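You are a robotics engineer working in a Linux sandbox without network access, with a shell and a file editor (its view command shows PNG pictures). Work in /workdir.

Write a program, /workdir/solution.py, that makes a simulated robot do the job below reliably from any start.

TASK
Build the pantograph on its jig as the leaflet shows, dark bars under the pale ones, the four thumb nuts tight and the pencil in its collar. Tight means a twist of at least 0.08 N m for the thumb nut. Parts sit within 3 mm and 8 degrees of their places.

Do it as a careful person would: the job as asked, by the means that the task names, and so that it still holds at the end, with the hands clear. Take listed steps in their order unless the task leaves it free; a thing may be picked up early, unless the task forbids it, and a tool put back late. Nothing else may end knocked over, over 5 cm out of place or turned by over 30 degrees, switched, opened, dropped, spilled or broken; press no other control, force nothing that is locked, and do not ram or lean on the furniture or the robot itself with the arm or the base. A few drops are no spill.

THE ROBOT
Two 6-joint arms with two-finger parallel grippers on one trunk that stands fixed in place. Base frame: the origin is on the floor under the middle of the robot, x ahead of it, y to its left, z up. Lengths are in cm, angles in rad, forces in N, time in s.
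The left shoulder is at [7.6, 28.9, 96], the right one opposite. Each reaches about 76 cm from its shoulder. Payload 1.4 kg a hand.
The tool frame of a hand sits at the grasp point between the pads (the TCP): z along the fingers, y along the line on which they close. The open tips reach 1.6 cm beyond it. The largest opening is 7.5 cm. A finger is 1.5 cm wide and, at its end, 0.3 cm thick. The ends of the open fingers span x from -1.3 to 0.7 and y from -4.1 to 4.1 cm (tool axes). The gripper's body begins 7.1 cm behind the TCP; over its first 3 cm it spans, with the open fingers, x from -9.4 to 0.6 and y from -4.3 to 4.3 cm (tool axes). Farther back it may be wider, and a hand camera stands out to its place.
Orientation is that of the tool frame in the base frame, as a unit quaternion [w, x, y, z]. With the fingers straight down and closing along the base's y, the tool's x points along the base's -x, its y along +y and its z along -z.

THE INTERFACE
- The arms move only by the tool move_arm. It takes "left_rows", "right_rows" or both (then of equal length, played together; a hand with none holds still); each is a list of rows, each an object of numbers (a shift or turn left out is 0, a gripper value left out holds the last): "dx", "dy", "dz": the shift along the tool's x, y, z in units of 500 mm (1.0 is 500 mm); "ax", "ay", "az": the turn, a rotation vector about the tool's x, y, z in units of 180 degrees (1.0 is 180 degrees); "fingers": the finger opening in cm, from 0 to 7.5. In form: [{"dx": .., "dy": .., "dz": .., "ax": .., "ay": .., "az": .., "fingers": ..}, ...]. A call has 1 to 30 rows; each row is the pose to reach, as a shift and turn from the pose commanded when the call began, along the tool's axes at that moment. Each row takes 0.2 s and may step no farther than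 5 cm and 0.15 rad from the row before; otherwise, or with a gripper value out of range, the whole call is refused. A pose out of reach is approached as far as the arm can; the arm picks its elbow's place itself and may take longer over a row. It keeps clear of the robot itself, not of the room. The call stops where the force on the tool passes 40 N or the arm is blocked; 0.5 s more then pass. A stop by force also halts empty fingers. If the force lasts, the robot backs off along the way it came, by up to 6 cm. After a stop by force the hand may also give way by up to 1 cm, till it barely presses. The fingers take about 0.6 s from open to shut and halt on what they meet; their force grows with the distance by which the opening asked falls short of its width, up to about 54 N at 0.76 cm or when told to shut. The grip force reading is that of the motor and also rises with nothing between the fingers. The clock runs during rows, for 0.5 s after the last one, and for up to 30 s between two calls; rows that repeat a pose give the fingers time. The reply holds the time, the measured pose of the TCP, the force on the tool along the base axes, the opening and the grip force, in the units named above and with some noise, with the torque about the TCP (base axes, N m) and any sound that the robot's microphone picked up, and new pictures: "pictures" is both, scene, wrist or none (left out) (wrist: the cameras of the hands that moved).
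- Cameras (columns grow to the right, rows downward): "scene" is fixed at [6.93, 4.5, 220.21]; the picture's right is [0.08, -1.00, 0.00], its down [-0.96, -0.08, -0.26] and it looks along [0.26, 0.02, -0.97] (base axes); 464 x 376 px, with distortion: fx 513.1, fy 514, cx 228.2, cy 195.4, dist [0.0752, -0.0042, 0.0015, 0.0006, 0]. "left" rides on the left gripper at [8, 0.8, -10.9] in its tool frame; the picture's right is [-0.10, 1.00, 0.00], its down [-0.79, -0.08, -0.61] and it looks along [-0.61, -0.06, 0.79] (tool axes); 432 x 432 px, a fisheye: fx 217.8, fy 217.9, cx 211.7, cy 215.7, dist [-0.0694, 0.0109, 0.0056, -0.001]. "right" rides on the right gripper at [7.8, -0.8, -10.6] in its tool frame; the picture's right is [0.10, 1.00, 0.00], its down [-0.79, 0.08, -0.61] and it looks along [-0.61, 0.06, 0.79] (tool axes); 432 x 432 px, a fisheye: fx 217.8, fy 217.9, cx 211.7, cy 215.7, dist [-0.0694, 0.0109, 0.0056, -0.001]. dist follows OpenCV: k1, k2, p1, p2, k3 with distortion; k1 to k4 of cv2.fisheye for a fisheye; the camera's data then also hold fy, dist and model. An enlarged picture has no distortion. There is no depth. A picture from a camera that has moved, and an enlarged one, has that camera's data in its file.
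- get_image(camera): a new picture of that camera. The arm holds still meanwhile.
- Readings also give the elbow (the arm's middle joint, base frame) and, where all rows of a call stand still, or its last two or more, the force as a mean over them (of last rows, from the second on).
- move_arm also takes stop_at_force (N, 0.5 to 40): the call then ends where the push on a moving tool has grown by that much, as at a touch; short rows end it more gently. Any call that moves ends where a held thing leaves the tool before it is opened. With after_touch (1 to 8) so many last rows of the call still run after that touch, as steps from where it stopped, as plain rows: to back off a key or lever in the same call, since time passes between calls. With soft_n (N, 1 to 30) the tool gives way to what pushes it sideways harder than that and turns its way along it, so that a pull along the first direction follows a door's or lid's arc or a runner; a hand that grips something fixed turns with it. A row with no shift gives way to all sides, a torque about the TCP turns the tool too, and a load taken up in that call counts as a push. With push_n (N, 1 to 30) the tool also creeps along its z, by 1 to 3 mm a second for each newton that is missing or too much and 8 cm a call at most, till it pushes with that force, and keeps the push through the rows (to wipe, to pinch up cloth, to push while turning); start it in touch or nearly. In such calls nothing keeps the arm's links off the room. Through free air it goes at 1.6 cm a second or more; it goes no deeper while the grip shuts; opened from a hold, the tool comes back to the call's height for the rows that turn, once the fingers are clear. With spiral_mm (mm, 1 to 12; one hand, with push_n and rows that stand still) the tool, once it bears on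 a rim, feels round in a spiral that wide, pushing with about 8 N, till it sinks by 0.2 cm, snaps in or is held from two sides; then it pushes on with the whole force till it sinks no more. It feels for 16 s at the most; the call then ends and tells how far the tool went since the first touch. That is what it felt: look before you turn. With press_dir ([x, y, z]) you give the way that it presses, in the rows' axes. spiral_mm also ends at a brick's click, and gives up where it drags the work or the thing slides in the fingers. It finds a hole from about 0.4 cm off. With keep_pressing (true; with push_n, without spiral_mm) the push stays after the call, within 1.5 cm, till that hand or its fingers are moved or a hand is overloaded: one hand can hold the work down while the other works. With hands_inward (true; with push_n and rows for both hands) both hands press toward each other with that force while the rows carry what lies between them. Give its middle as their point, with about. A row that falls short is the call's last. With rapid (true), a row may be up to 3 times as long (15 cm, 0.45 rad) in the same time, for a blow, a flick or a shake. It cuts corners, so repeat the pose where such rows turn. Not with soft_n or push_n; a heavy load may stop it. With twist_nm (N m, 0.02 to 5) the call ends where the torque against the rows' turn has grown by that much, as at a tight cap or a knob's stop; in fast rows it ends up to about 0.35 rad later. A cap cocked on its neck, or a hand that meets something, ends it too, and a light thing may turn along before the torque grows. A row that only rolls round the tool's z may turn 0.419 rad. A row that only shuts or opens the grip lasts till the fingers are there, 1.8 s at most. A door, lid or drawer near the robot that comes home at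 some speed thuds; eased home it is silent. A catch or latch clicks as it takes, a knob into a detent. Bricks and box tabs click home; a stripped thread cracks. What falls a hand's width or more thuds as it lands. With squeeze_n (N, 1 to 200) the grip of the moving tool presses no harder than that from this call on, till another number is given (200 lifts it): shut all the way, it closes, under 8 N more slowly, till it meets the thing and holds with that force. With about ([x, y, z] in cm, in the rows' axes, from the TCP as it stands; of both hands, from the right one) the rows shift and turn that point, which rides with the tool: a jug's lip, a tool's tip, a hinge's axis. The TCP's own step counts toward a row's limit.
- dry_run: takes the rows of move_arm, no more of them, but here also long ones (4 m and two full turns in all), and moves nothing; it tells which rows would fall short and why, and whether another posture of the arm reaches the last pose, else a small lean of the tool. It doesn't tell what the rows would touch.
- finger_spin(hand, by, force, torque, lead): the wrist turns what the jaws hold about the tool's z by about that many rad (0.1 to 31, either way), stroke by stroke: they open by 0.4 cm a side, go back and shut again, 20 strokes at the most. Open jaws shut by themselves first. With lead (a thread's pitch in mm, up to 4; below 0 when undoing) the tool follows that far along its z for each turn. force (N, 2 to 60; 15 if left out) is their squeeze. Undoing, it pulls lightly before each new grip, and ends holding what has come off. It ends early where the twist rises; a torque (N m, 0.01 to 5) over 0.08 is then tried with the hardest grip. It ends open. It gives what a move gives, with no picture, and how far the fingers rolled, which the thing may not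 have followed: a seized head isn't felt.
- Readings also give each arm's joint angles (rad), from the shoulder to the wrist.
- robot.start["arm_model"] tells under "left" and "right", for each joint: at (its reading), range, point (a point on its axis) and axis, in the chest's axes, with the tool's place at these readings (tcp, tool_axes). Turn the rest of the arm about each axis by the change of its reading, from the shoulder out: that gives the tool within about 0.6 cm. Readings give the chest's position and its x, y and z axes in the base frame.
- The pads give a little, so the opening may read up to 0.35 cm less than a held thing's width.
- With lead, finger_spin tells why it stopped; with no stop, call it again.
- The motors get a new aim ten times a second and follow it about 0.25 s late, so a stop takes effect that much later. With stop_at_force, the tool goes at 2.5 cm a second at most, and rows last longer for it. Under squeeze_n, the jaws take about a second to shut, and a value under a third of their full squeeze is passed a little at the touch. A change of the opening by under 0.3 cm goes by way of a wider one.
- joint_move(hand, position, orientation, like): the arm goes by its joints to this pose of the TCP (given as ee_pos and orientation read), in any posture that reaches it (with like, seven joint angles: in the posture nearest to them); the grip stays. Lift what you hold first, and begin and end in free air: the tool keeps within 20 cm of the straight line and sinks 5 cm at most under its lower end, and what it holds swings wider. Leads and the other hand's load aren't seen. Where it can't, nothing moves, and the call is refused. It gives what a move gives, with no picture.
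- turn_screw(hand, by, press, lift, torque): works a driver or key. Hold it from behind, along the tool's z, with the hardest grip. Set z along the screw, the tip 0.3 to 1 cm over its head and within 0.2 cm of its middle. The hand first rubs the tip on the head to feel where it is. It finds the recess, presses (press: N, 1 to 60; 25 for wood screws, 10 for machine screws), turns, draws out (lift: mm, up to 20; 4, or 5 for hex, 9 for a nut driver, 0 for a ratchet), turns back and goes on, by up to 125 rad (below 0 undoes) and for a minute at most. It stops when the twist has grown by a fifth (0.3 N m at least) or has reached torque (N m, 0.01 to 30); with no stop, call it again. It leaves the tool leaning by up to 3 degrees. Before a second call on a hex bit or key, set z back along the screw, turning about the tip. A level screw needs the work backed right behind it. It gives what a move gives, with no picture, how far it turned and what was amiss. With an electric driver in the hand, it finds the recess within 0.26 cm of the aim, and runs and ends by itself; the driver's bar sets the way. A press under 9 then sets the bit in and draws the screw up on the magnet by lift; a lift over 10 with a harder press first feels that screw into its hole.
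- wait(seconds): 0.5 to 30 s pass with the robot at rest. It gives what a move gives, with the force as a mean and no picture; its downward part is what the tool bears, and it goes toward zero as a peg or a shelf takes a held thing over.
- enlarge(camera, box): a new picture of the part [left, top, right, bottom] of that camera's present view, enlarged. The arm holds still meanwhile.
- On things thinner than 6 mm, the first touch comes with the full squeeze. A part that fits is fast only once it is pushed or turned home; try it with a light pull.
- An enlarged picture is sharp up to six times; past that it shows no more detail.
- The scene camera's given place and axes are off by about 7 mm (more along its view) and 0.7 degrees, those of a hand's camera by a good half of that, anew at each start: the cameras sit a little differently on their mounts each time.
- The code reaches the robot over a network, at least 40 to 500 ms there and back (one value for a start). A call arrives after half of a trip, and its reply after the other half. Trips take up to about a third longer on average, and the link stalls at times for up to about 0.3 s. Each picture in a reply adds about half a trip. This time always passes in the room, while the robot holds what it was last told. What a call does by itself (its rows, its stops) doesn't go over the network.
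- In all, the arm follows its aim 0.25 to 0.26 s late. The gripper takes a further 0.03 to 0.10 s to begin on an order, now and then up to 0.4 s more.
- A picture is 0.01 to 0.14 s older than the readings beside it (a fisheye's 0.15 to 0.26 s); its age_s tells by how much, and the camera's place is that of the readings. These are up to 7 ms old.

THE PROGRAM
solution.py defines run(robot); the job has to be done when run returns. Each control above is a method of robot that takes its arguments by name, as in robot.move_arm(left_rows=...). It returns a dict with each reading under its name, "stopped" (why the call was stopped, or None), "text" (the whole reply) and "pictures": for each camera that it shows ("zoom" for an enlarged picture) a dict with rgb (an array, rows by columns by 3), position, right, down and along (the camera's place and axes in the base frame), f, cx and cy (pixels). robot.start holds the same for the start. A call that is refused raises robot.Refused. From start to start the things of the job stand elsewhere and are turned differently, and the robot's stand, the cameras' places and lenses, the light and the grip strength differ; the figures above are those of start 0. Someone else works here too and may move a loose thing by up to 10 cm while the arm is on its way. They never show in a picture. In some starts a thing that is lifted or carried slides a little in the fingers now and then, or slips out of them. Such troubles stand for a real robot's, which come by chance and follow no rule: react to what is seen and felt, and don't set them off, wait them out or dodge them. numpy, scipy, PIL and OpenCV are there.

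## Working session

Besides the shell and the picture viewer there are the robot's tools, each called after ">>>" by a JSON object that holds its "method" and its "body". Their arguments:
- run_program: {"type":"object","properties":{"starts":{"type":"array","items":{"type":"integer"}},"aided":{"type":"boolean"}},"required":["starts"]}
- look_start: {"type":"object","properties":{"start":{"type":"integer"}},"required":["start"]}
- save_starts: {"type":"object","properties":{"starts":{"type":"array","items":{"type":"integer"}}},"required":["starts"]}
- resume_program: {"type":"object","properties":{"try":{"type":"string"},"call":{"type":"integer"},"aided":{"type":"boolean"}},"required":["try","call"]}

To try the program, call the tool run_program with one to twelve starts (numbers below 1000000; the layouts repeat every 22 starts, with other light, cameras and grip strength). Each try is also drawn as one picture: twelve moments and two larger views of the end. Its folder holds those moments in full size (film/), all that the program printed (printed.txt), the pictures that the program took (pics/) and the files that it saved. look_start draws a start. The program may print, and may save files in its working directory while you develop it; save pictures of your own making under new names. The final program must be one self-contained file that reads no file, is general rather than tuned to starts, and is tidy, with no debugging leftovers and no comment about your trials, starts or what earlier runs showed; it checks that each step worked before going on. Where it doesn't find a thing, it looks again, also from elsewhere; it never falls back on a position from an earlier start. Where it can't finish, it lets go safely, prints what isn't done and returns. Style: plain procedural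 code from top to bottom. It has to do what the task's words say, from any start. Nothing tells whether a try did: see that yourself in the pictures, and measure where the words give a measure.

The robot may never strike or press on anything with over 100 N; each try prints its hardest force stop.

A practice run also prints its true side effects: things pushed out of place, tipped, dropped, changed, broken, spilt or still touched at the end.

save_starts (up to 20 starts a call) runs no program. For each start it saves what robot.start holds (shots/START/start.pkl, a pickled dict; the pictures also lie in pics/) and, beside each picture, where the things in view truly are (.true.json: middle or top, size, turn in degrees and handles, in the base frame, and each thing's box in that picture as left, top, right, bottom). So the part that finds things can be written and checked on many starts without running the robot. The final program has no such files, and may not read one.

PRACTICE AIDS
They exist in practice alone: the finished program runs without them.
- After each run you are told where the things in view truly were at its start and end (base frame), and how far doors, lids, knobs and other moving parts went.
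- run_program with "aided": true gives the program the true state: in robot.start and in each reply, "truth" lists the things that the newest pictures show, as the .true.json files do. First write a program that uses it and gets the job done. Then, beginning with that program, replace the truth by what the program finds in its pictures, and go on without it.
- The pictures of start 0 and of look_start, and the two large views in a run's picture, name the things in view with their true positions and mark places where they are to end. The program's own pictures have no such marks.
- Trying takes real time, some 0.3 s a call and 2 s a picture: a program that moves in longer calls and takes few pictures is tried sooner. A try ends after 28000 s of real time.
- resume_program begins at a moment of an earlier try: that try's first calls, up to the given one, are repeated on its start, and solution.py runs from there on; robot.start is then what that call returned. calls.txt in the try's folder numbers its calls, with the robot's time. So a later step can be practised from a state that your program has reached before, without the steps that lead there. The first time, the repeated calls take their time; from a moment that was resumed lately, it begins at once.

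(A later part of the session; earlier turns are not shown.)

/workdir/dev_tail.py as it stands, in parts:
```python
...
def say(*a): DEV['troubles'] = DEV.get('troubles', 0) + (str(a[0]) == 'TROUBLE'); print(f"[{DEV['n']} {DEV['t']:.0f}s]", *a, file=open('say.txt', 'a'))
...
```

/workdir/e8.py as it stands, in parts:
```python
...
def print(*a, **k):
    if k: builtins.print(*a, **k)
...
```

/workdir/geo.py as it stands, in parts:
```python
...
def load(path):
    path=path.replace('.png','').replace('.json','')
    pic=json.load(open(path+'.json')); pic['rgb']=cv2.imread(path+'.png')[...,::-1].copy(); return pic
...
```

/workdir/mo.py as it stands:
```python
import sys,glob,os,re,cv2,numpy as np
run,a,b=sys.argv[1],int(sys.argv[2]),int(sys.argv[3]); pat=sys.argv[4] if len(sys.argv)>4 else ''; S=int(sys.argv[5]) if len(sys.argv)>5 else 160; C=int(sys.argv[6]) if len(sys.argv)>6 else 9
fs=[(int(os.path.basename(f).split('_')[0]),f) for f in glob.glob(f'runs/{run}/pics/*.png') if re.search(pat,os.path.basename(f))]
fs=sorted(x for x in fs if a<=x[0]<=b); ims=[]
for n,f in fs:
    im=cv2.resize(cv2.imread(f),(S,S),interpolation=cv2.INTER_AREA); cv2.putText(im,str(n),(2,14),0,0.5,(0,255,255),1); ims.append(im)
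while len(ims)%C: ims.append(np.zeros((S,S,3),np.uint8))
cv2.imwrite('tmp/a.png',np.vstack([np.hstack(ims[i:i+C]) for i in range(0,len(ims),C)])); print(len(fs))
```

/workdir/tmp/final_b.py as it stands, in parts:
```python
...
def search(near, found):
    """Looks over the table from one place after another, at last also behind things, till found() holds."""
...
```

View /workdir/tmp/a.png

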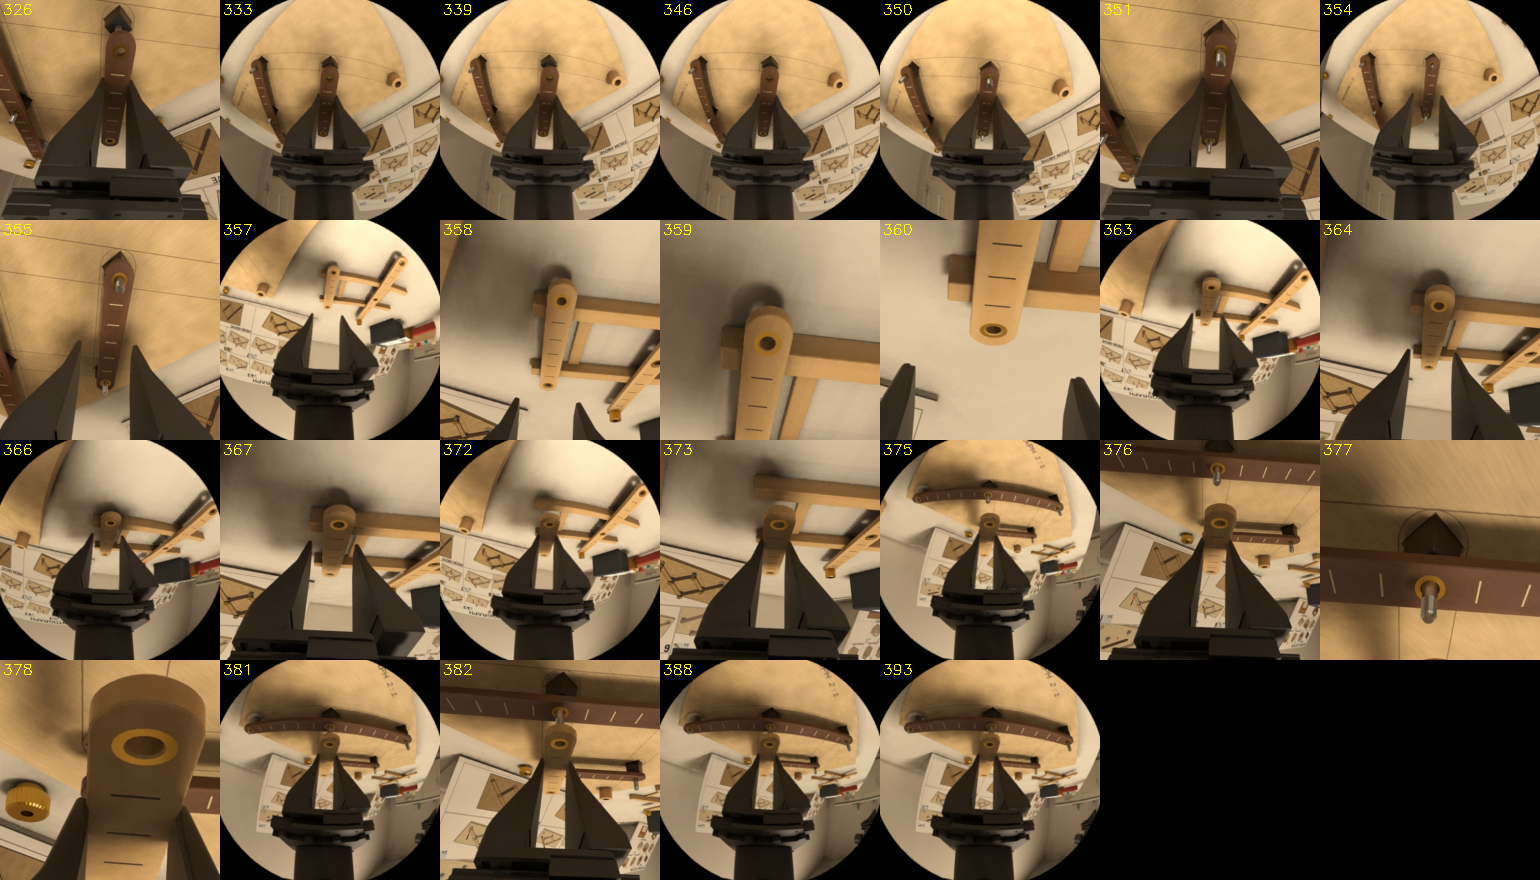

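```bash
cd /workdir; python3 mo.py 028_start254 394 450 '' 300 5
```

```text
28
```

View /workdir/tmp/a.png

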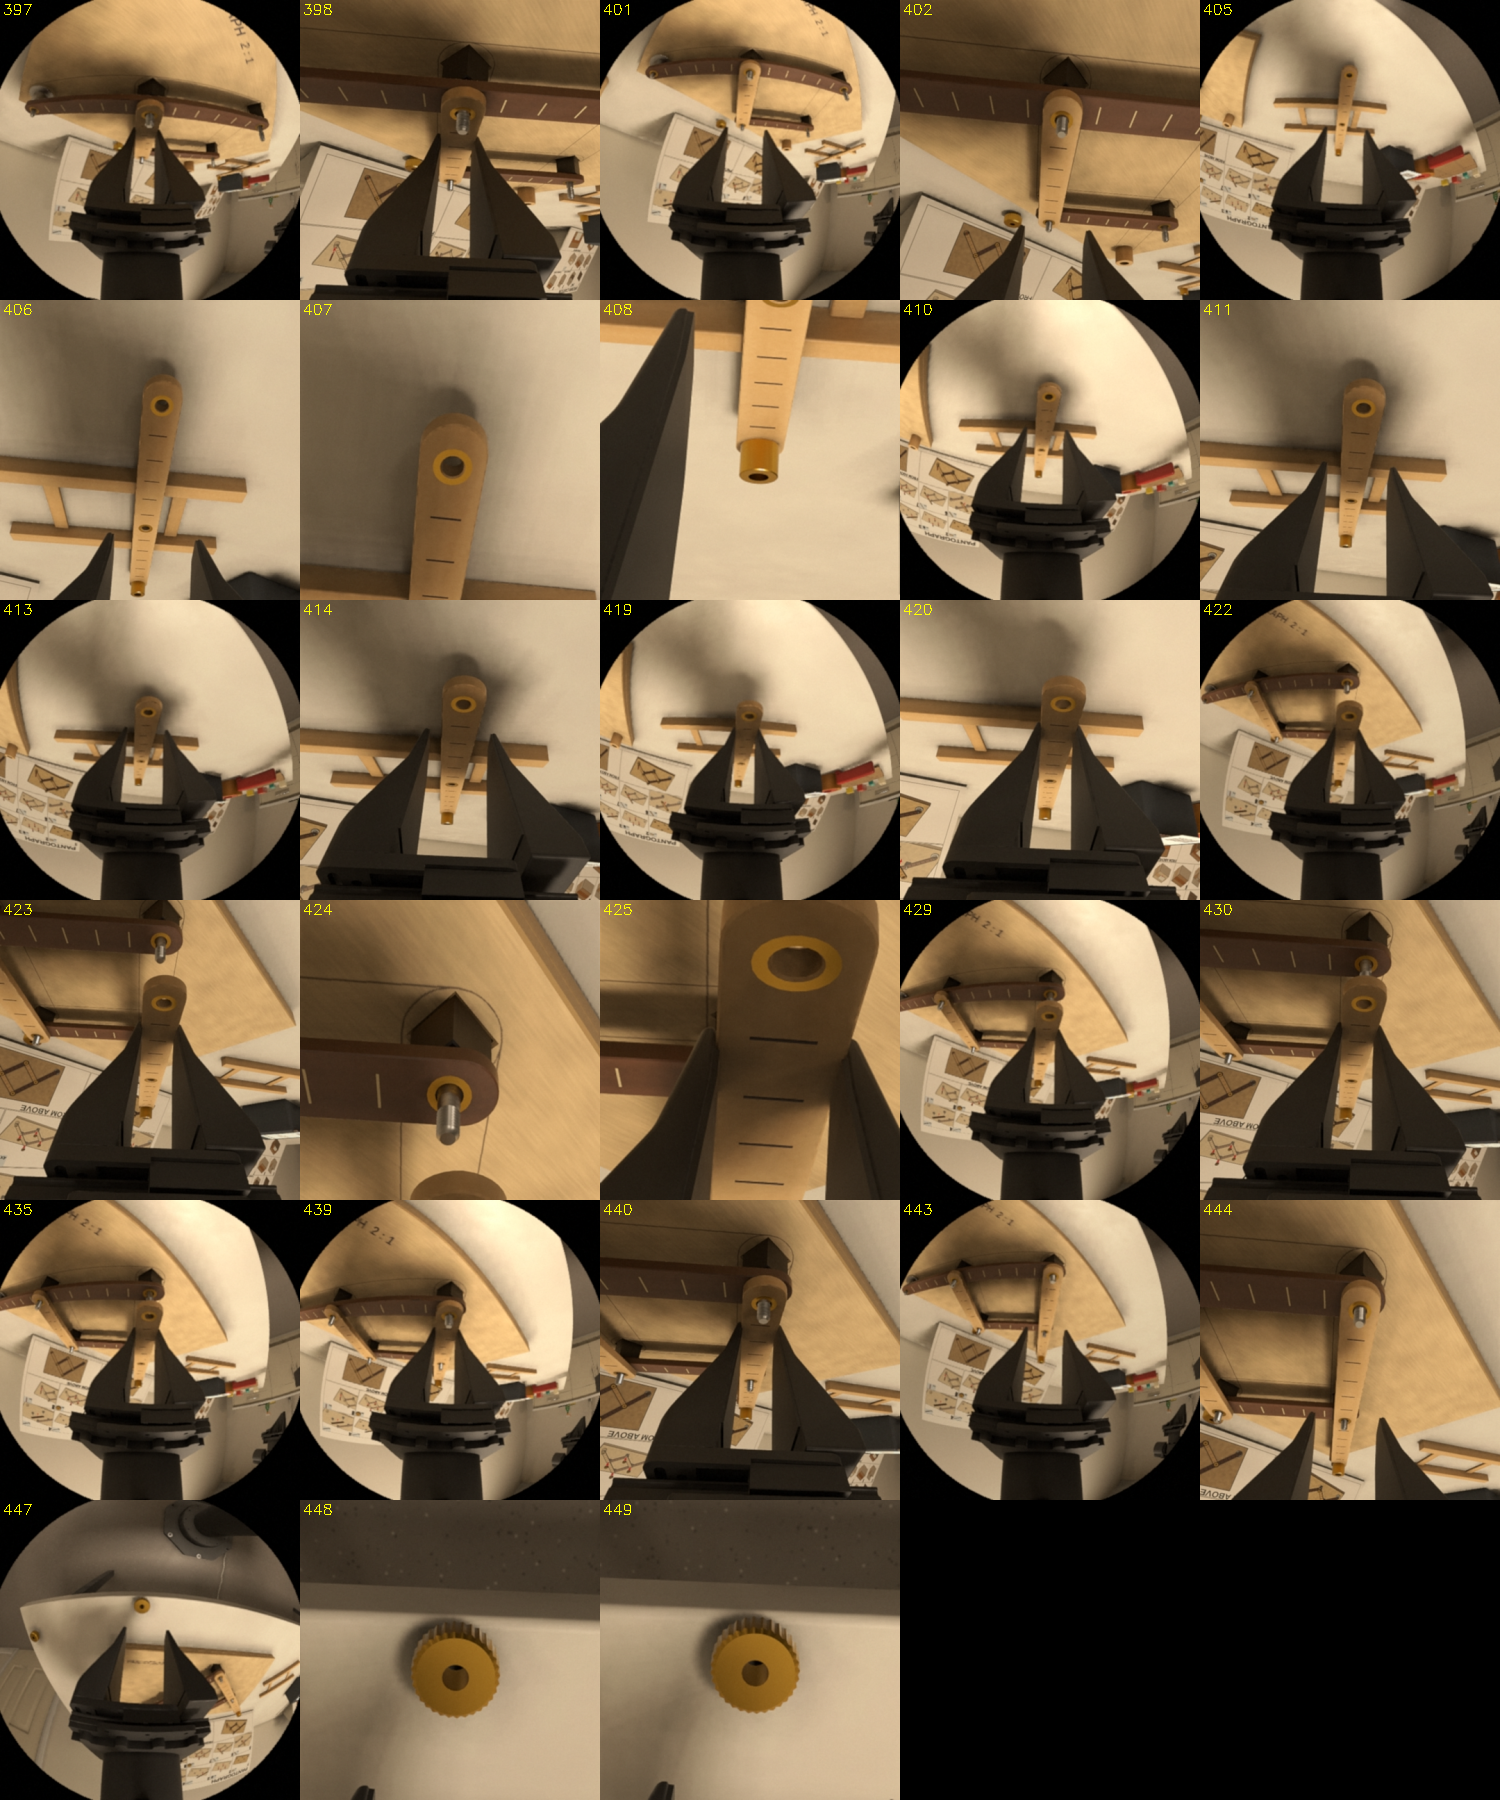

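```bash
cd /workdir; ls runs/028_start254/pics | grep -E 'right.png' | sort -n | tr '\n' ' ' | sed 's/_right.png//g'; python3 mo.py 028_start254 450 760 'right' 300 6
```

```text
000 026 031 035 038 048 074 078 081 084 091 107 113 116 120 123 127 140 146 152 157 162 165 168 183 188 190 194 197 200 215 220 223 227 230 235 238 243 246 252 257 259 264 268 301 306 310 315 319 325 333 339 346 350 354 357 363 366 372 375 381 388 393 397 401 405 410 413 419 422 429 435 439 443 447 460 465 468 472 475 478 481 502 530 551 554 557 577 580 583 598 605 607 610 622 626 637 642 647 650 653 656 659 681 708 734 736 739 753 761 763 766 785 787 790 810 812 815 826 830 844 849 855 861 867 872 874 880 886 889 894 897 900 903 906 931 957 983 985 988 994 998 1010 1015 1019 1022 1025 1028 1031 1047 1067 1086 1107 1127 1129 1132 1139 1142 1154 1159 1164 1169 1172 1175 1183 34
```

View /workdir/tmp/a.png

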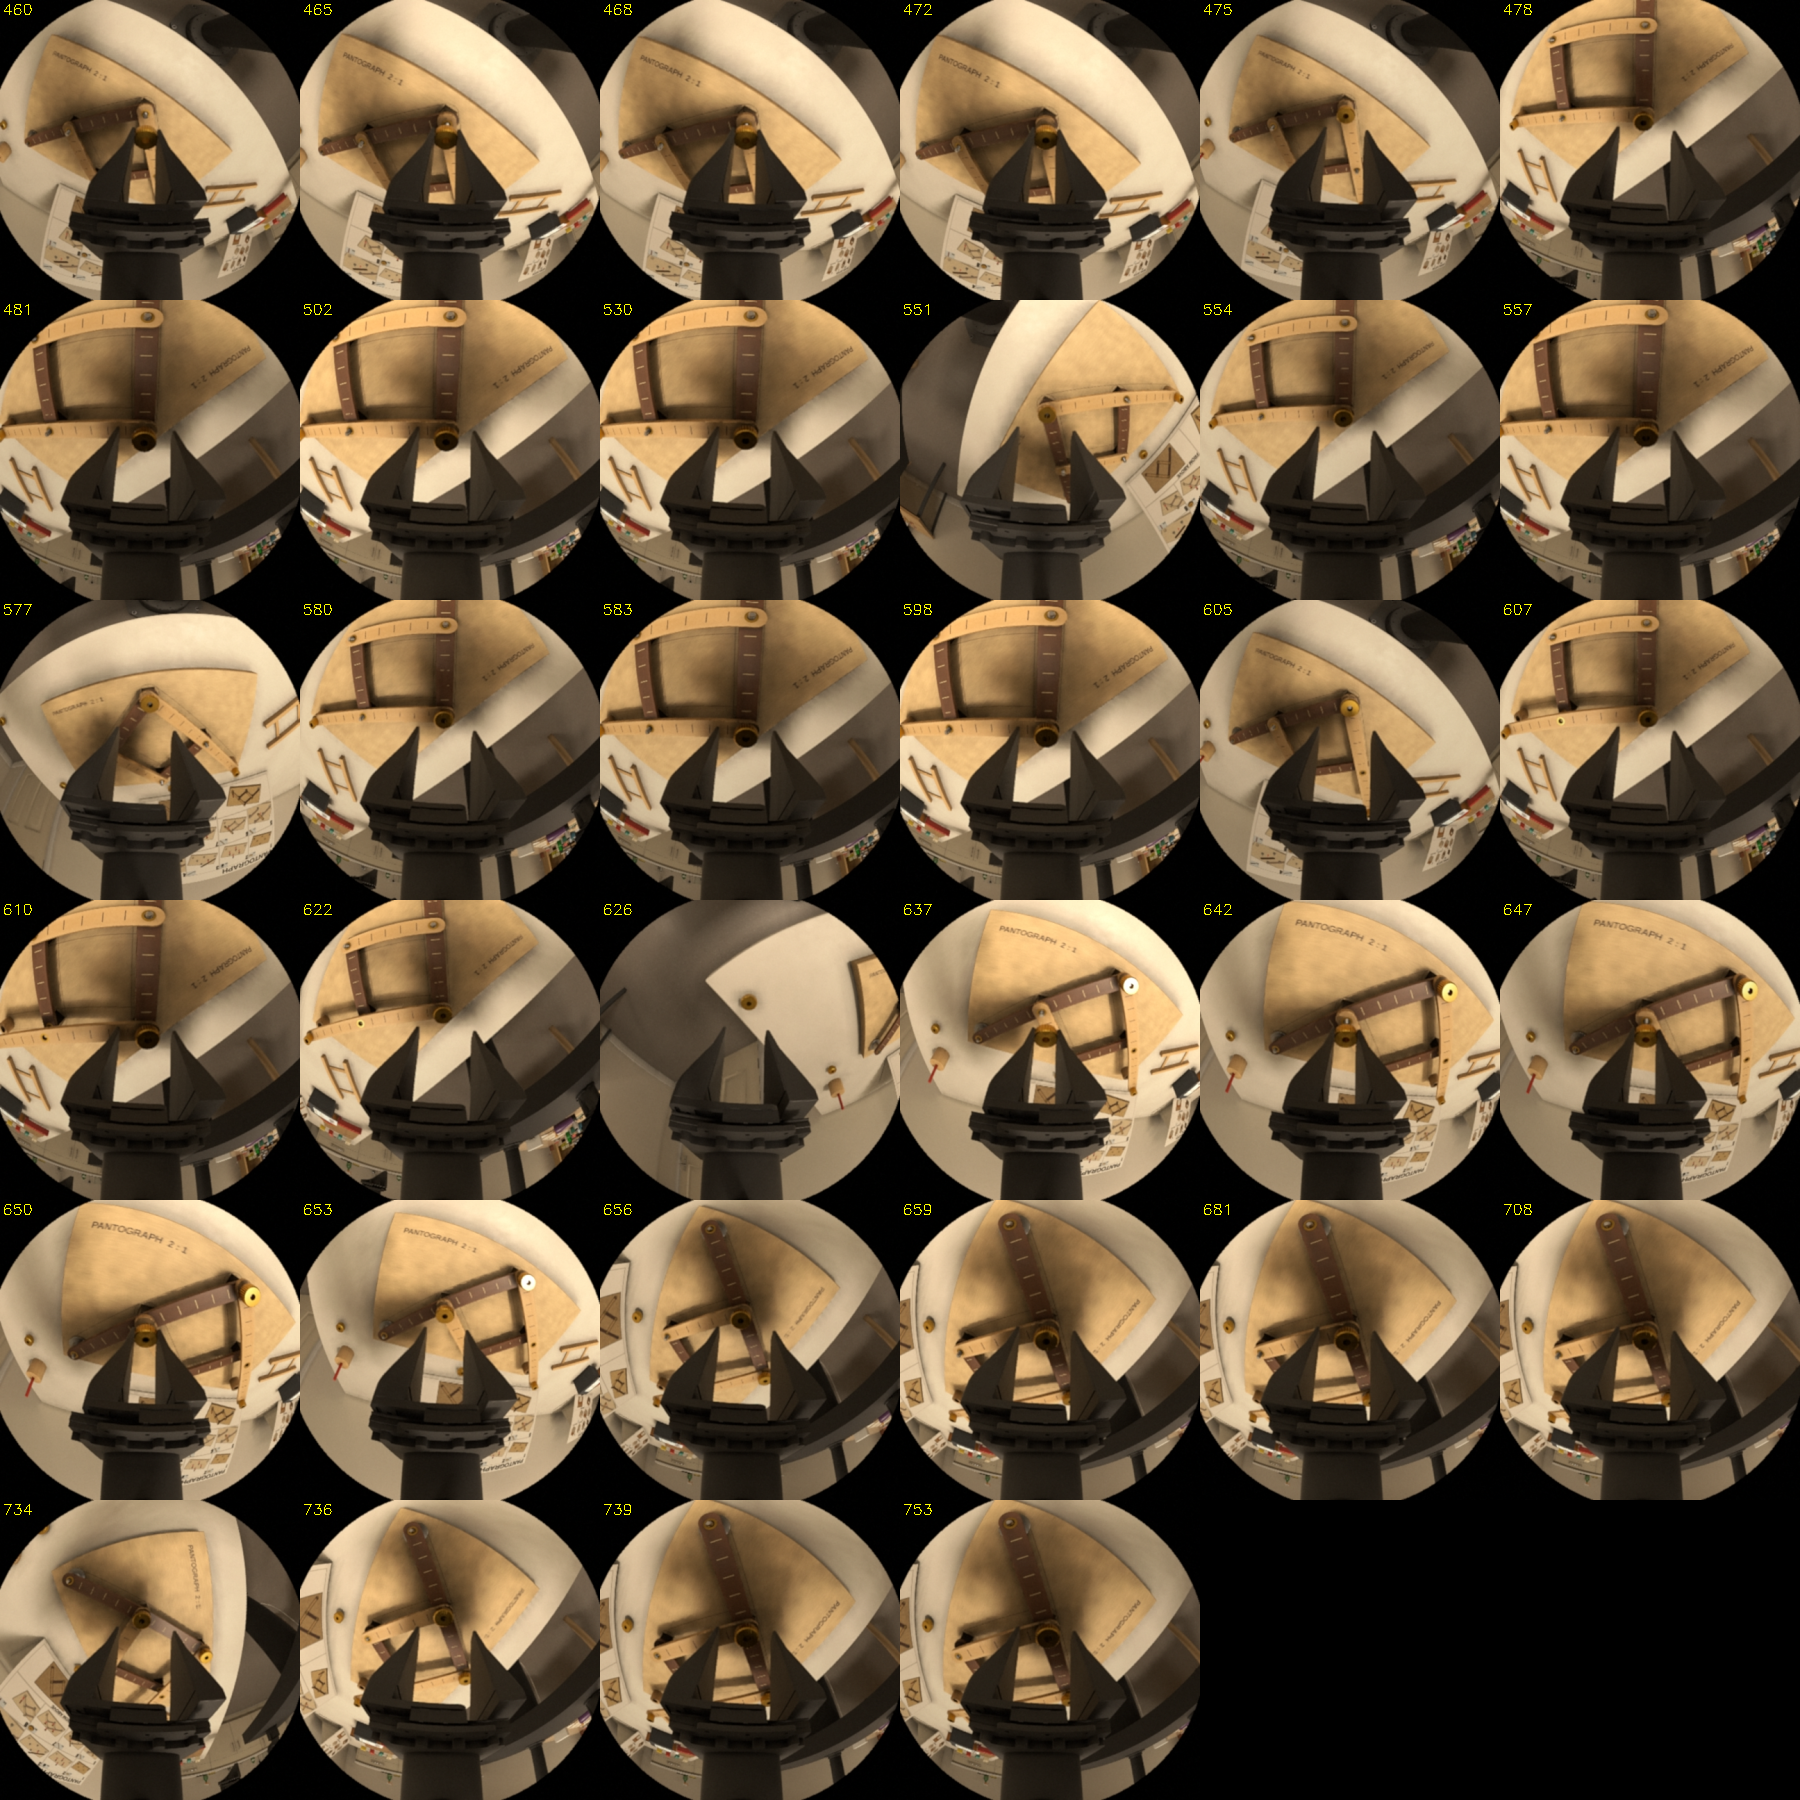

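```bash
cd /workdir; python3 mo.py 028_start254 656 767 '' 300 6; python3 - <<'EOF'
import json,glob
for n in (659,681,708,739,753,766):
    j=json.load(open(f'/workdir/runs/028_start254/pics/{n}_right.json')); print(n,{k:j[k] for k in j if k in('position','along','t','time')})
EOF
awk '$1>640 && $1<720' runs/028_start254/calls.txt | awk '{printf "%s:%s:%s ",$1,$2,substr($4,1,3)}'
```

```text
20
659 {'position': [53.04, -34.03, 92.01], 'along': [-0.297, 0.5269, -0.7964]}
681 {'position': [53.14, -34.24, 91.87], 'along': [-0.2946, 0.5287, -0.796]}
708 {'position': [53.01, -34.24, 91.74], 'along': [-0.2984, 0.5268, -0.7959]}
739 {'position': [53.07, -33.98, 91.87], 'along': [-0.305, 0.5213, -0.797]}
753 {'position': [53.03, -34.16, 91.85], 'along': [-0.2987, 0.525, -0.7969]}
766 {'position': [52.94, -34.11, 91.89], 'along': [-0.3036, 0.523, -0.7965]}
641:1297.6:mov 642:1305.4:mov 643:1308.6:mov 644:1310.1:mov 645:1312.8:mov 646:1315.2:mov 647:1315.8:get 648:1316.7:enl 649:1319.9:mov 650:1327.7:mov 651:1330.8:mov 652:1332.3:mov 653:1335.0:mov 654:1337.5:mov 655:1339.8:mov 656:1347.2:mov 657:1350.4:mov 658:1352.0:mov 659:1354.7:mov 660:1357.0:mov 661:1359.7:mov 662:1368.3:mov 663:1371.4:mov 664:1373.1:mov 665:1376.0:mov 666:1378.3:mov 667:1381.0:mov 668:1384.9:mov 669:1386.4:mov 670:1389.2:mov 671:1390.3:joi 672:1391.0:get 673:1395.8:mov 674:1396.5:get 675:1397.2:enl 676:1400.5:mov 677:1401.1:get 678:1401.9:enl 679:1404.3:mov 680:1407.2:mov 681:1408.8:mov 682:1410.9:mov 683:1413.1:mov 684:1416.8:mov 685:1418.3:mov 686:1420.5:mov 687:1422.6:mov 688:1426.0:mov 689:1427.4:mov 690:1429.6:mov 691:1430.2:get 692:1431.0:enl 693:1433.9:mov 694:1438.4:mov 695:1440.1:mov 696:1442.9:mov 697:1444.1:joi 698:1444.8:get 699:1450.9:mov 700:1451.5:get 701:1452.3:enl 702:1455.5:mov 703:1456.2:get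 704:1457.0:enl 705:1459.3:mov 706:1462.5:mov 707:1464.0:mov 708:1466.2:mov 709:1468.3:mov 710:1472.0:mov 711:1473.6:mov 712:1475.8:mov 713:1477.8:mov 714:1482.0:mov 715:1483.5:mov 716:1485.7:mov 717:1488.4:mov 718:1492.7:mov 719:1494.2:mov 
```

View /workdir/tmp/a.png

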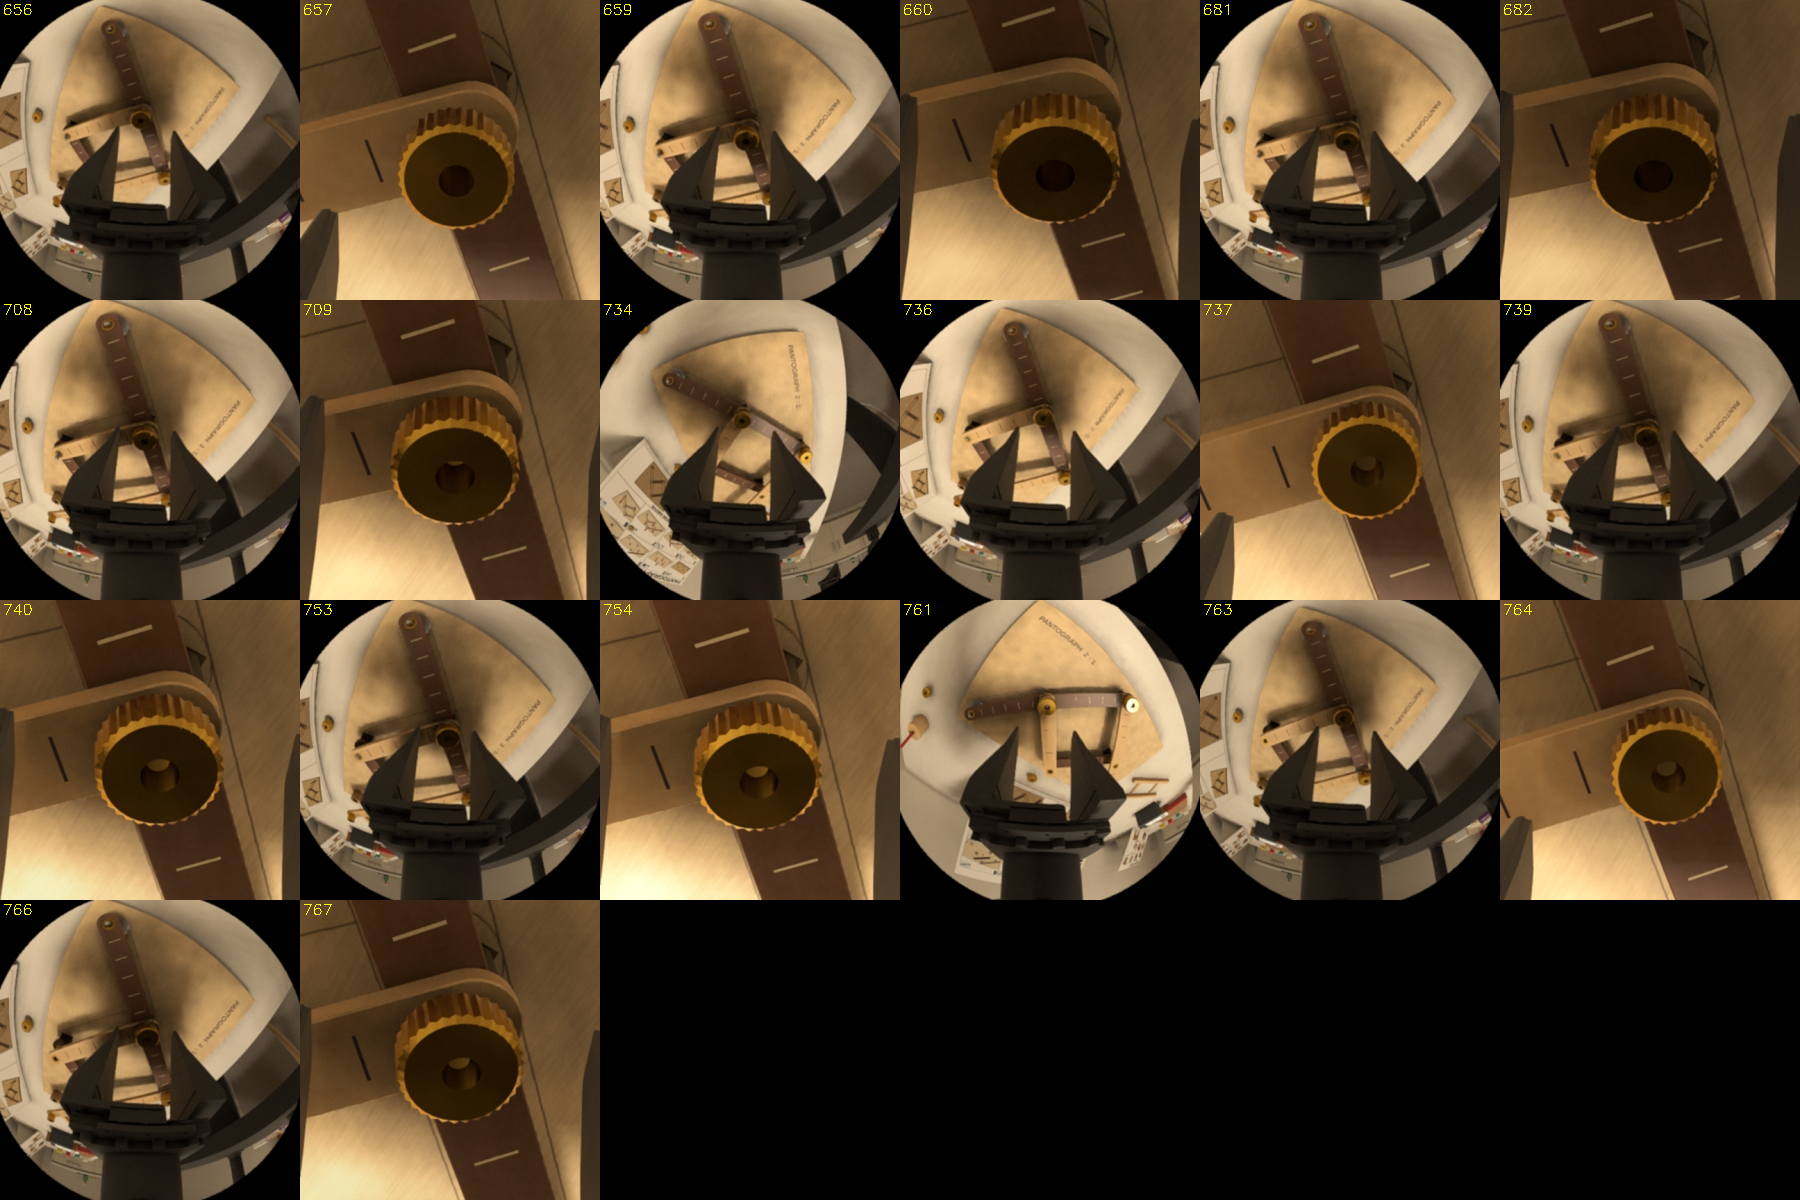

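```bash
cd /workdir; grep -h ' turned ' runs/023_start157/say.txt | cut -c1-220 | head -24; cat > t62.py <<'EOF'
import re,glob,numpy as np
Z=[]
for f in sorted(glob.glob('runs/02[2-4]*/say.txt')):
    cur=None
    for l in open(f):
        m=re.search(r'strokes (\w+) \[(.*?)\]',l)
        if m: cur=[f.split('/')[1],m[1],np.array(m[2].split(),float).round(),[]]; Z.append(cur)
        m=re.search(r'turned (\S+) (\S+) \[(.*?)\]',l)
        if m and cur: cur[3].append(float(m[3].split()[2]))
lo=np.array([min(z[3]) for z in Z if z[3]]); hi=np.array([max(z[3]) for z in Z if z[3]])
print(len(lo),np.percentile(lo,[0,2,10,50,90]),np.percentile(hi,[10,50,90,98,100]),np.percentile(sum((z[3] for z in Z),[]),[1,10,50,90,99]))
for z in sorted((z for z in Z if z[3]),key=lambda z:min(z[3]))[:8]: print(z[:3],z[3][:22])
EOF
python3 t62.py; cat dev_tail.py
```

```text
[450 654s] turned 3.69 0.63 [-0.09 -0.06  0.  ] lag [ 0.1 -0.5 -0.4  0.3 -0.3  0.8] F [-0.9, 0.2, -1.5] w 2.11 [-0.03, -0.03, 0.04] 18.4 ([49.1, -3.0], [79.4, 80.8], 155.0, 1)
[456 670s] turned 3.69 0.57 [-0.02  0.04 -0.14] lag [ 0.1 -0.9  0.1  0.3 -0.2  0.7] F [2.4, 2.0, -0.6] w 1.99 [-0.01, 0.01, 0.14] 18.6 ([49.2, -3.0], [79.3, 80.7], -50.0, 0)
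[462 685s] turned 3.69 0.51 [-0.02 -0.04 -0.35] lag [ 0.1 -0.8 -0.6  0.9 -0.5  0.8] F [0.4, -0.2, 0.1] w 2.11 [0.0, -0.05, 0.07] 19.6 ([49.2, -2.9], [79.3, 80.7], 100.0, 1)
[470 700s] turned 3.69 0.48 [-0.14  0.2  -0.  ] lag [-0.  -0.7  0.2  0.1 -0.2  0.7] F [1.5, 1.6, -0.7] w 2.11 [0.03, 0.01, 0.06] 17.8 ([49.2, -3.0], [79.2, 80.6], -109.0, 0)
[476 715s] turned 3.69 0.42 [ 0.01  0.21 -0.36] lag [ 0.1 -1.1  0.1  0.7  0.   0.8] F [3.4, 2.7, 0.1] w 1.99 [0.04, 0.01, 0.04] 19.6 ([49.3, -2.9], [79.1, 80.6], 42.0, 2)
[482 730s] turned 3.69 0.36 [ 0.03  0.14 -0.12] lag [ 0.1 -0.9  0.2  0.4  0.   0.8] F [4.8, 2.2, 1.1] w 2.11 [-0.05, -0.01, 0.03] 19.1 ([49.2, -3.0], [79.1, 80.5], -167.0, 1)
[490 748s] turned 3.69 0.3 [-0.1   0.12 -0.05] lag [ 0.  -0.8  0.   0.2 -0.2  0.8] F [1.3, 1.5, -0.1] w 2.11 [0.0, 0.0, 0.05] 19.1 ([49.2, -3.0], [79.0, 80.4], -16.0, 0)
[498 765s] turned 3.69 0.26 [-0.17  0.21  0.01] lag [ 0.  -1.   0.6 -0.3  0.   0.6] F [3.8, 2.1, 1.6] w 1.99 [-0.06, 0.01, 0.05] 33.7 ([49.1, -3.0], [79.0, 80.4], 133.0, 1)
[504 781s] turned 3.69 0.21 [-0.08  0.19  0.1 ] lag [ 0.1 -0.5 -0.1  0.3  0.1  0.8] F [4.1, 2.2, -0.4] w 2.11 [-0.02, 0.04, 0.02] 33.9 ([49.2, -3.0], [78.9, 80.3], -78.0, 0)
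[510 797s] turned 3.69 0.15 [-0.08  0.18 -0.22] lag [ 0.  -1.2  0.5  0.1 -0.2  0.7] F [0.4, 0.4, -1.1] w 2.07 [0.0, 0.0, 0.03] 34.2 ([49.2, -2.9], [78.9, 80.3], 76.0, 2)
[515 809s] turned 1.36 0.09 [-0.05  0.11  0.04] lag [0. 0. 0. 0. 0. 0.] F [-0.2, 0.6, 1.9] w 2.03 [-0.03, 0.0, 0.06] 36.9 ([49.2, -3.0], [78.8, 80.2], 2.0, 0)
[528 830s] turned 0.54 0.09 [-0.01  0.18 -0.04] lag [-0.2  0.4 -0.7 -0.5  0.6  3.7] F [-0.8, -0.6, 0.4] w 1.95 [-0.02, 0.03, 0.59] 49.9 ([49.2, -3.0], [78.9, 80.3], -1.0, 1)
[587 944s] turned 3.82 0.64 [0.25 0.21 0.07] lag [-0.  -0.6  0.5 -0.6  0.3  0.8] F [0.8, -0.5, 1.1] w 1.99 [0.03, -0.01, 0.04] 19.2 ([41.2, 4.8], [79.4, 80.8], 95.0, 1)
[593 958s] turned 3.82 0.58 [ 0.18  0.08 -0.27] lag [ 0.  -1.   0.2  0.   0.3  1. ] F [0.6, -0.2, -0.4] w 1.99 [-0.03, -0.03, 0.05] 18.8 ([41.2, 4.8], [79.3, 80.7], -129.0, 0)
[599 972s] turned 3.83 0.52 [ 0.16  0.13 -0.06] lag [-0.  -0.4 -0.3  0.2 -0.   0.7] F [0.8, -0.2, 0.1] w 1.99 [0.01, -0.01, 0.05] 18.2 ([41.2, 4.8], [79.2, 80.7], 9.0, 1)
[607 986s] turned 3.83 0.5 [ 0.09  0.06 -0.08] lag [ 0.  -0.4 -0.4  0.3  0.1  0.8] F [0.8, -0.7, 0.4] w 2.03 [0.01, 0.01, 0.04] 19.8 ([41.1, 4.8], [79.2, 80.6], 148.0, 1)
[613 1000s] turned 3.82 0.44 [ 0.16  0.08 -0.03] lag [ 0.  -0.7  0.3 -0.3  0.2  1. ] F [2.7, -1.5, 0.6] w 2.07 [0.07, 0.03, 0.06] 19.0 ([41.2, 4.8], [79.1, 80.6], -71.0, 1)
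[619 1014s] turned 3.83 0.38 [ 0.03  0.08 -0.04] lag [ 0.  -0.4 -0.3 -0.  -0.   0.9] F [-0.5, 0.3, -0.2] w 2.11 [0.02, 0.0, -0.01] 18.3 ([41.2, 4.8], [79.1, 80.5], 71.0, 1)
[625 1028s] turned 3.83 0.32 [ 0.03  0.06 -0.05] lag [ 0.1 -0.6  0.1 -0.3  0.1  1. ] F [-0.7, 0.8, -0.3] w 2.11 [0.01, 0.04, 0.04] 19.0 ([41.2, 4.8], [79.0, 80.4], -147.0, 1)
[633 1045s] turned 3.82 0.28 [ 0.13  0.05 -0.07] lag [ 0.1 -0.4 -0.3  0.3  0.3  1. ] F [0.0, -1.1, -0.4] w 2.07 [0.03, 0.01, 0.09] 34.4 ([41.2, 4.8], [78.9, 80.4], -5.0, 1)
[639 1061s] turned 3.83 0.22 [ 0.12  0.07 -0.08] lag [ 0.  -0.6  0.1 -0.1  0.1  0.9] F [1.0, -1.1, 1.0] w 1.99 [-0.01, -0.03, 0.03] 34.4 ([41.2, 4.8], [78.9, 80.3], 142.0, 0)
[645 1078s] turned 3.34 0.16 [-0.1  -0.06 -0.02] lag [0. 0. 0. 0. 0. 0.] F [0.3, 1.2, -0.8] w 1.99 [0.05, 0.08, 0.13] 34.4 ([41.2, 4.8], [78.8, 80.3], -53.0, 1)
[658 1102s] turned 0.2 0.14 [ 0.02 -0.17  0.16] lag [0. 0. 0. 0. 0. 0.] F [0.7, 0.1, 0.2] w 1.95 [0.0, -0.04, 0.21] 50.5 ([41.3, 4.7], [78.9, 80.3], -53.0, 1)
[704 1181s] turned 3.83 0.63 [-0.03  0.06 -0.07] lag [ 0.1 -0.6  0.4 -0.6  0.3  0.8] F [0.8, 0.3, 1.2] w 2.03 [0.02, 0.05, 0.04] 17.8 ([41.2, -10.7], [79.4, 80.8], -48.0, 1)
53 [-0.45   -0.3588 -0.268  -0.2    -0.122 ] [0.062  0.14   0.276  0.3884 0.62  ] [-0.2809 -0.16   -0.03    0.13    0.2618]
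['022_start153', 'right', array([ 28.,  93., -31.])] [-0.06, 0.16, -0.32, 0.12, -0.19, -0.08, -0.08, -0.07, -0.37, -0.08, -0.18, -0.39, -0.12, -0.13, -0.45, -0.02, 0.1, -0.04, 0.23]
['023_start157', 'right', array([  8., 140., -72.])] [0.0, -0.14, -0.35, -0.0, -0.36, -0.12, -0.05, 0.01, 0.1, -0.22, 0.04, -0.04]
['023_start175', 'right', array([ 28.,  90., -30.])] [-0.02, 0.06, -0.16, -0.05, -0.01, -0.16, 0.01, -0.05, 0.08, 0.16, 0.16, 0.15, 0.05, -0.12, -0.05, 0.62, 0.03, -0.02, -0.33, -0.06]
['023_start175', 'right', array([  0., 138., -78.])] [-0.23, -0.29, -0.05, -0.22, -0.11, -0.23, -0.13, -0.13, -0.14, 0.06, 0.1, 0.18]
['023_start194', 'left', array([  22.,   43., -105.])] [0.05, 0.05, -0.01, 0.02, -0.09, 0.04, 0.12, -0.28, -0.02, 0.15, -0.15, 0.04, -0.01, 0.04, 0.05, 0.08, -0.1]
['023_start157', 'left', array([   0.,   68., -152.])] [0.07, -0.27, -0.06, -0.08, -0.03, -0.04, -0.05, -0.07, -0.08, -0.02, 0.16]
['023_start194', 'left', array([   8.,   63., -149.])] [-0.09, 0.1, -0.21, -0.13, -0.22, 0.11, -0.26, -0.12, -0.05, -0.1, -0.13, 0.17]
['023_start164', 'left', array([   8.,   72., -136.])] [-0.25, -0.18, -0.21, -0.06, -0.11, -0.02, 0.02, -0.13, -0.03, -0.15, -0.17, 0.1]


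# ================= DEV ONLY
import pickle, time, traceback, copy
np.set_printoptions(suppress=True, linewidth=220, precision=3)
LOG = []; DEV_T = globals().get('DEV_T', 3100)
def say(*a): DEV['troubles'] = DEV.get('troubles', 0) + (str(a[0]) == 'TROUBLE'); print(f"[{DEV['n']} {DEV['t']:.0f}s]", *a, file=open('say.txt', 'a'))
DEV = dict(n=0, t=0, truth=[])
class Proxy:
    def __init__(s, r): s._r = r; s.start = r.start; s.Refused = r.Refused
    def __getattr__(s, name):
        def f(**kw):
            if DEV['t'] > DEV_T or DEV['n'] > 1350 or DEV.get('troubles', 0) > 12: raise RuntimeError('dev limit')
            r = getattr(s._r, name)(**kw); DEV['n'] += 1; DEV['t'] = r.get('t', DEV['t'])
            if r.get('truth'): DEV['truth'] = r['truth']
            for k, p in r['pictures'].items():
                p['id'] = f"{DEV['n']}_{k}"
            LOG.append(dict(k='call', n=DEV['n'], name=name, kw={k: (len(v) if 'rows' in k else v) for k, v in kw.items()}, r={k: v for k, v in r.items() if k != 'pictures'},
                            pics={p['id']: dict(p, rgb=cv2.imencode('.jpg', p['rgb'], [1, 97, cv2.IMWRITE_JPEG_SAMPLING_FACTOR, cv2.IMWRITE_JPEG_SAMPLING_FACTOR_444])[1]) for p in r['pictures'].values()}))
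            if 'sound' in r['text'] or 'out of reach' in r['text']: say('NOTE', [x[:200] for x in r['text'].split('\n') if 'sound' in x or 'out of reach' in x])
            if r.get('stopped'): say('STOPPED', name, r['stopped'])
            return r
        return f
_match, _observe, _send, _home_in, _learn, _identify, _patches = match, observe, send, home_in, learn, identify, patches
def match(hand, name, pics, moved=0.0):
    C = inv(where(hand + ' camera')); met, lesson = _match(hand, name, pics, moved); f = C @ where(name)
    scene = {o: (things[o]['kind'], arms[o]['opening'] if o in arms else None, C @ where(o)) for o in things if shape_of(o)}
    DEV.setdefault('m', []).append((lesson[0], dict(k='obs', n=DEV['n'], name=name, pics=[p.get('id') for p in pics], scene=scene, frame=f, doubt=lesson[1], found=f @ twist(lesson[2]), after=lesson[3], met=met, camera=inv(C))))
    return met, lesson
def learn(H, *a):
    DEV['H'] = H; _learn(H, *a)
def observe(hand, name, pics, *a, **k):
    DEV['m'] = []; seen = _observe(hand, name, pics, *a, **k)
    i = [j for j, m in enumerate(DEV['m']) if m[0] is DEV['H']][0] if seen else 0; l = DEV['m'][i][1]; v = untwist(inv(l['frame']) @ l['found']); l['T'] = where(name); LOG.append(l)
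    say('  obs', hand[0], name, '' if seen else 'UNSEEN', 'STRAY%d' % i if i else '', 'met', np.round([m[1]['met'] for m in DEV['m']], 2), 'd', v[:3].round(2), np.degrees(v[3:]).round(1), f"chi {np.sqrt(v @ inv(l['doubt']) @ v):.1f} at", l['T'][:3, 3].round(2))
    return seen
def identify(hand, name, kind, place, yaw):
    DEV['m'] = ms = []; ok = _identify(hand, name, kind, place, yaw)
    if not ok and ms: LOG.append(max((m[1] for m in ms), key=lambda l: l['met']))
    say('ident', hand[0], name, '|', kind, ok, place.round(1), np.sort(np.round([m[1]['met'] for m in ms], 2))[::-1][:3], *([where(name)[:3, 3].round(1), np.degrees([yaw_of(where(name)), np.pi - lean(where(name))]).round()] if ok else []), truth_near(kind.replace(' in block', ' stub'), place))
    return ok
def patches(hand, kind):
    out = _patches(hand, kind)
    if DEV.get('snap') != DEV['t']: DEV['snap'] = DEV['t']; snap(hand)
    return out
def snap(hand=None):
    LOG.append(dict(k='snap', n=DEV['n'], hand=hand, things=copy.deepcopy(things), arms=copy.deepcopy(arms), pics={k: p['id'] for k, p in cell['pictures'].items()},
        cell={k: (v.astype(np.float16) if k == 'table' else copy.deepcopy(v)) for k, v in cell.items() if k not in ('robot', 'pictures')}))
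_mount, _tighten = mount, tighten
def tighten(step):
    snap(); _tighten(step)
def mount(step):
    snap(); _mount(step)
def send(hand, aims, *a, **k):
    q0, a0 = arms[hand]['joints'], arms[hand]['aim']; r = _send(hand, aims, *a, **k)
    LOG.append(dict(k='send', n=DEV['n'], hand=hand, q0=q0, a0=a0, aims=aims, q=arms[hand]['joints'], T=where(hand), nudge=DEV.get('nudge'))); return r
def home_in(hand, goal, point, *a, **k):
    n = DEV['n']; e0 = miss(hand, goal, point)[0]; DEV['nudge'] = True; out = _home_in(hand, goal, point, *a, **k); DEV['nudge'] = False; e = miss(hand, goal, point)[0]
    say('  home', hand, DEV['n'] - n, 'nudges', f'{out:.1f}', 'from', e0[:3].round(2), 'to', e[:3].round(2), np.degrees(e[3:]).round(1)); return out
def truth_near(word, place):
    c = [t for t in DEV['truth'] if word in t['name']]
    if not c: return None
    t = min(c, key=lambda t: norm(np.array(t['centre']) - place)); return t['centre'][:2], t['foot_top_z'], t['yaw'], t['tilt']
def state(h): return f"lag {np.degrees(arms[h]['aim'] - arms[h]['joints']).round(1)} F {arms[h]['readings'][h + '_ft_force']} w {arms[h]['opening']}"
_run = run
def run(robot):
    t0 = time.time(); LOG.append(dict(k='start', n=0, start=robot.start))
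    try: _run(Proxy(robot))
    except Exception: say(traceback.format_exc()); print(traceback.format_exc()[-100:])
    finally:
        say('wall', time.time() - t0, 'cpu', time.process_time())
        pickle.dump(LOG, open('log.pkl', 'wb'))
def wrapped(angle, period=2 * np.pi):
    return (angle + period / 2) % period - period / 2
def rays(pic, pixels):
    """Unit directions, in the camera's frame, of pixels."""
    a, b = np.moveaxis((pixels - lens_middle(pic)) / [pic["f"], pic.get("fy", pic["f"])], -1, 0)
    if pic.get("model") == "fisheye":
        angle = r = np.hypot(a, b) + 1e-12
        for _ in range(8):
            angle = r / lens_scale(pic["dist"], angle * angle)
        return np.stack([a / r * np.sin(angle), b / r * np.sin(angle), np.cos(angle)], -1)
    x, y = a, b
    for _ in range(6 if "dist" in pic else 0):
        u, v = radial_lens(pic["dist"], x, y)
        x, y = x + a - u, y + b - v
    return unit(np.stack([x, y, np.ones_like(x)], -1))
```

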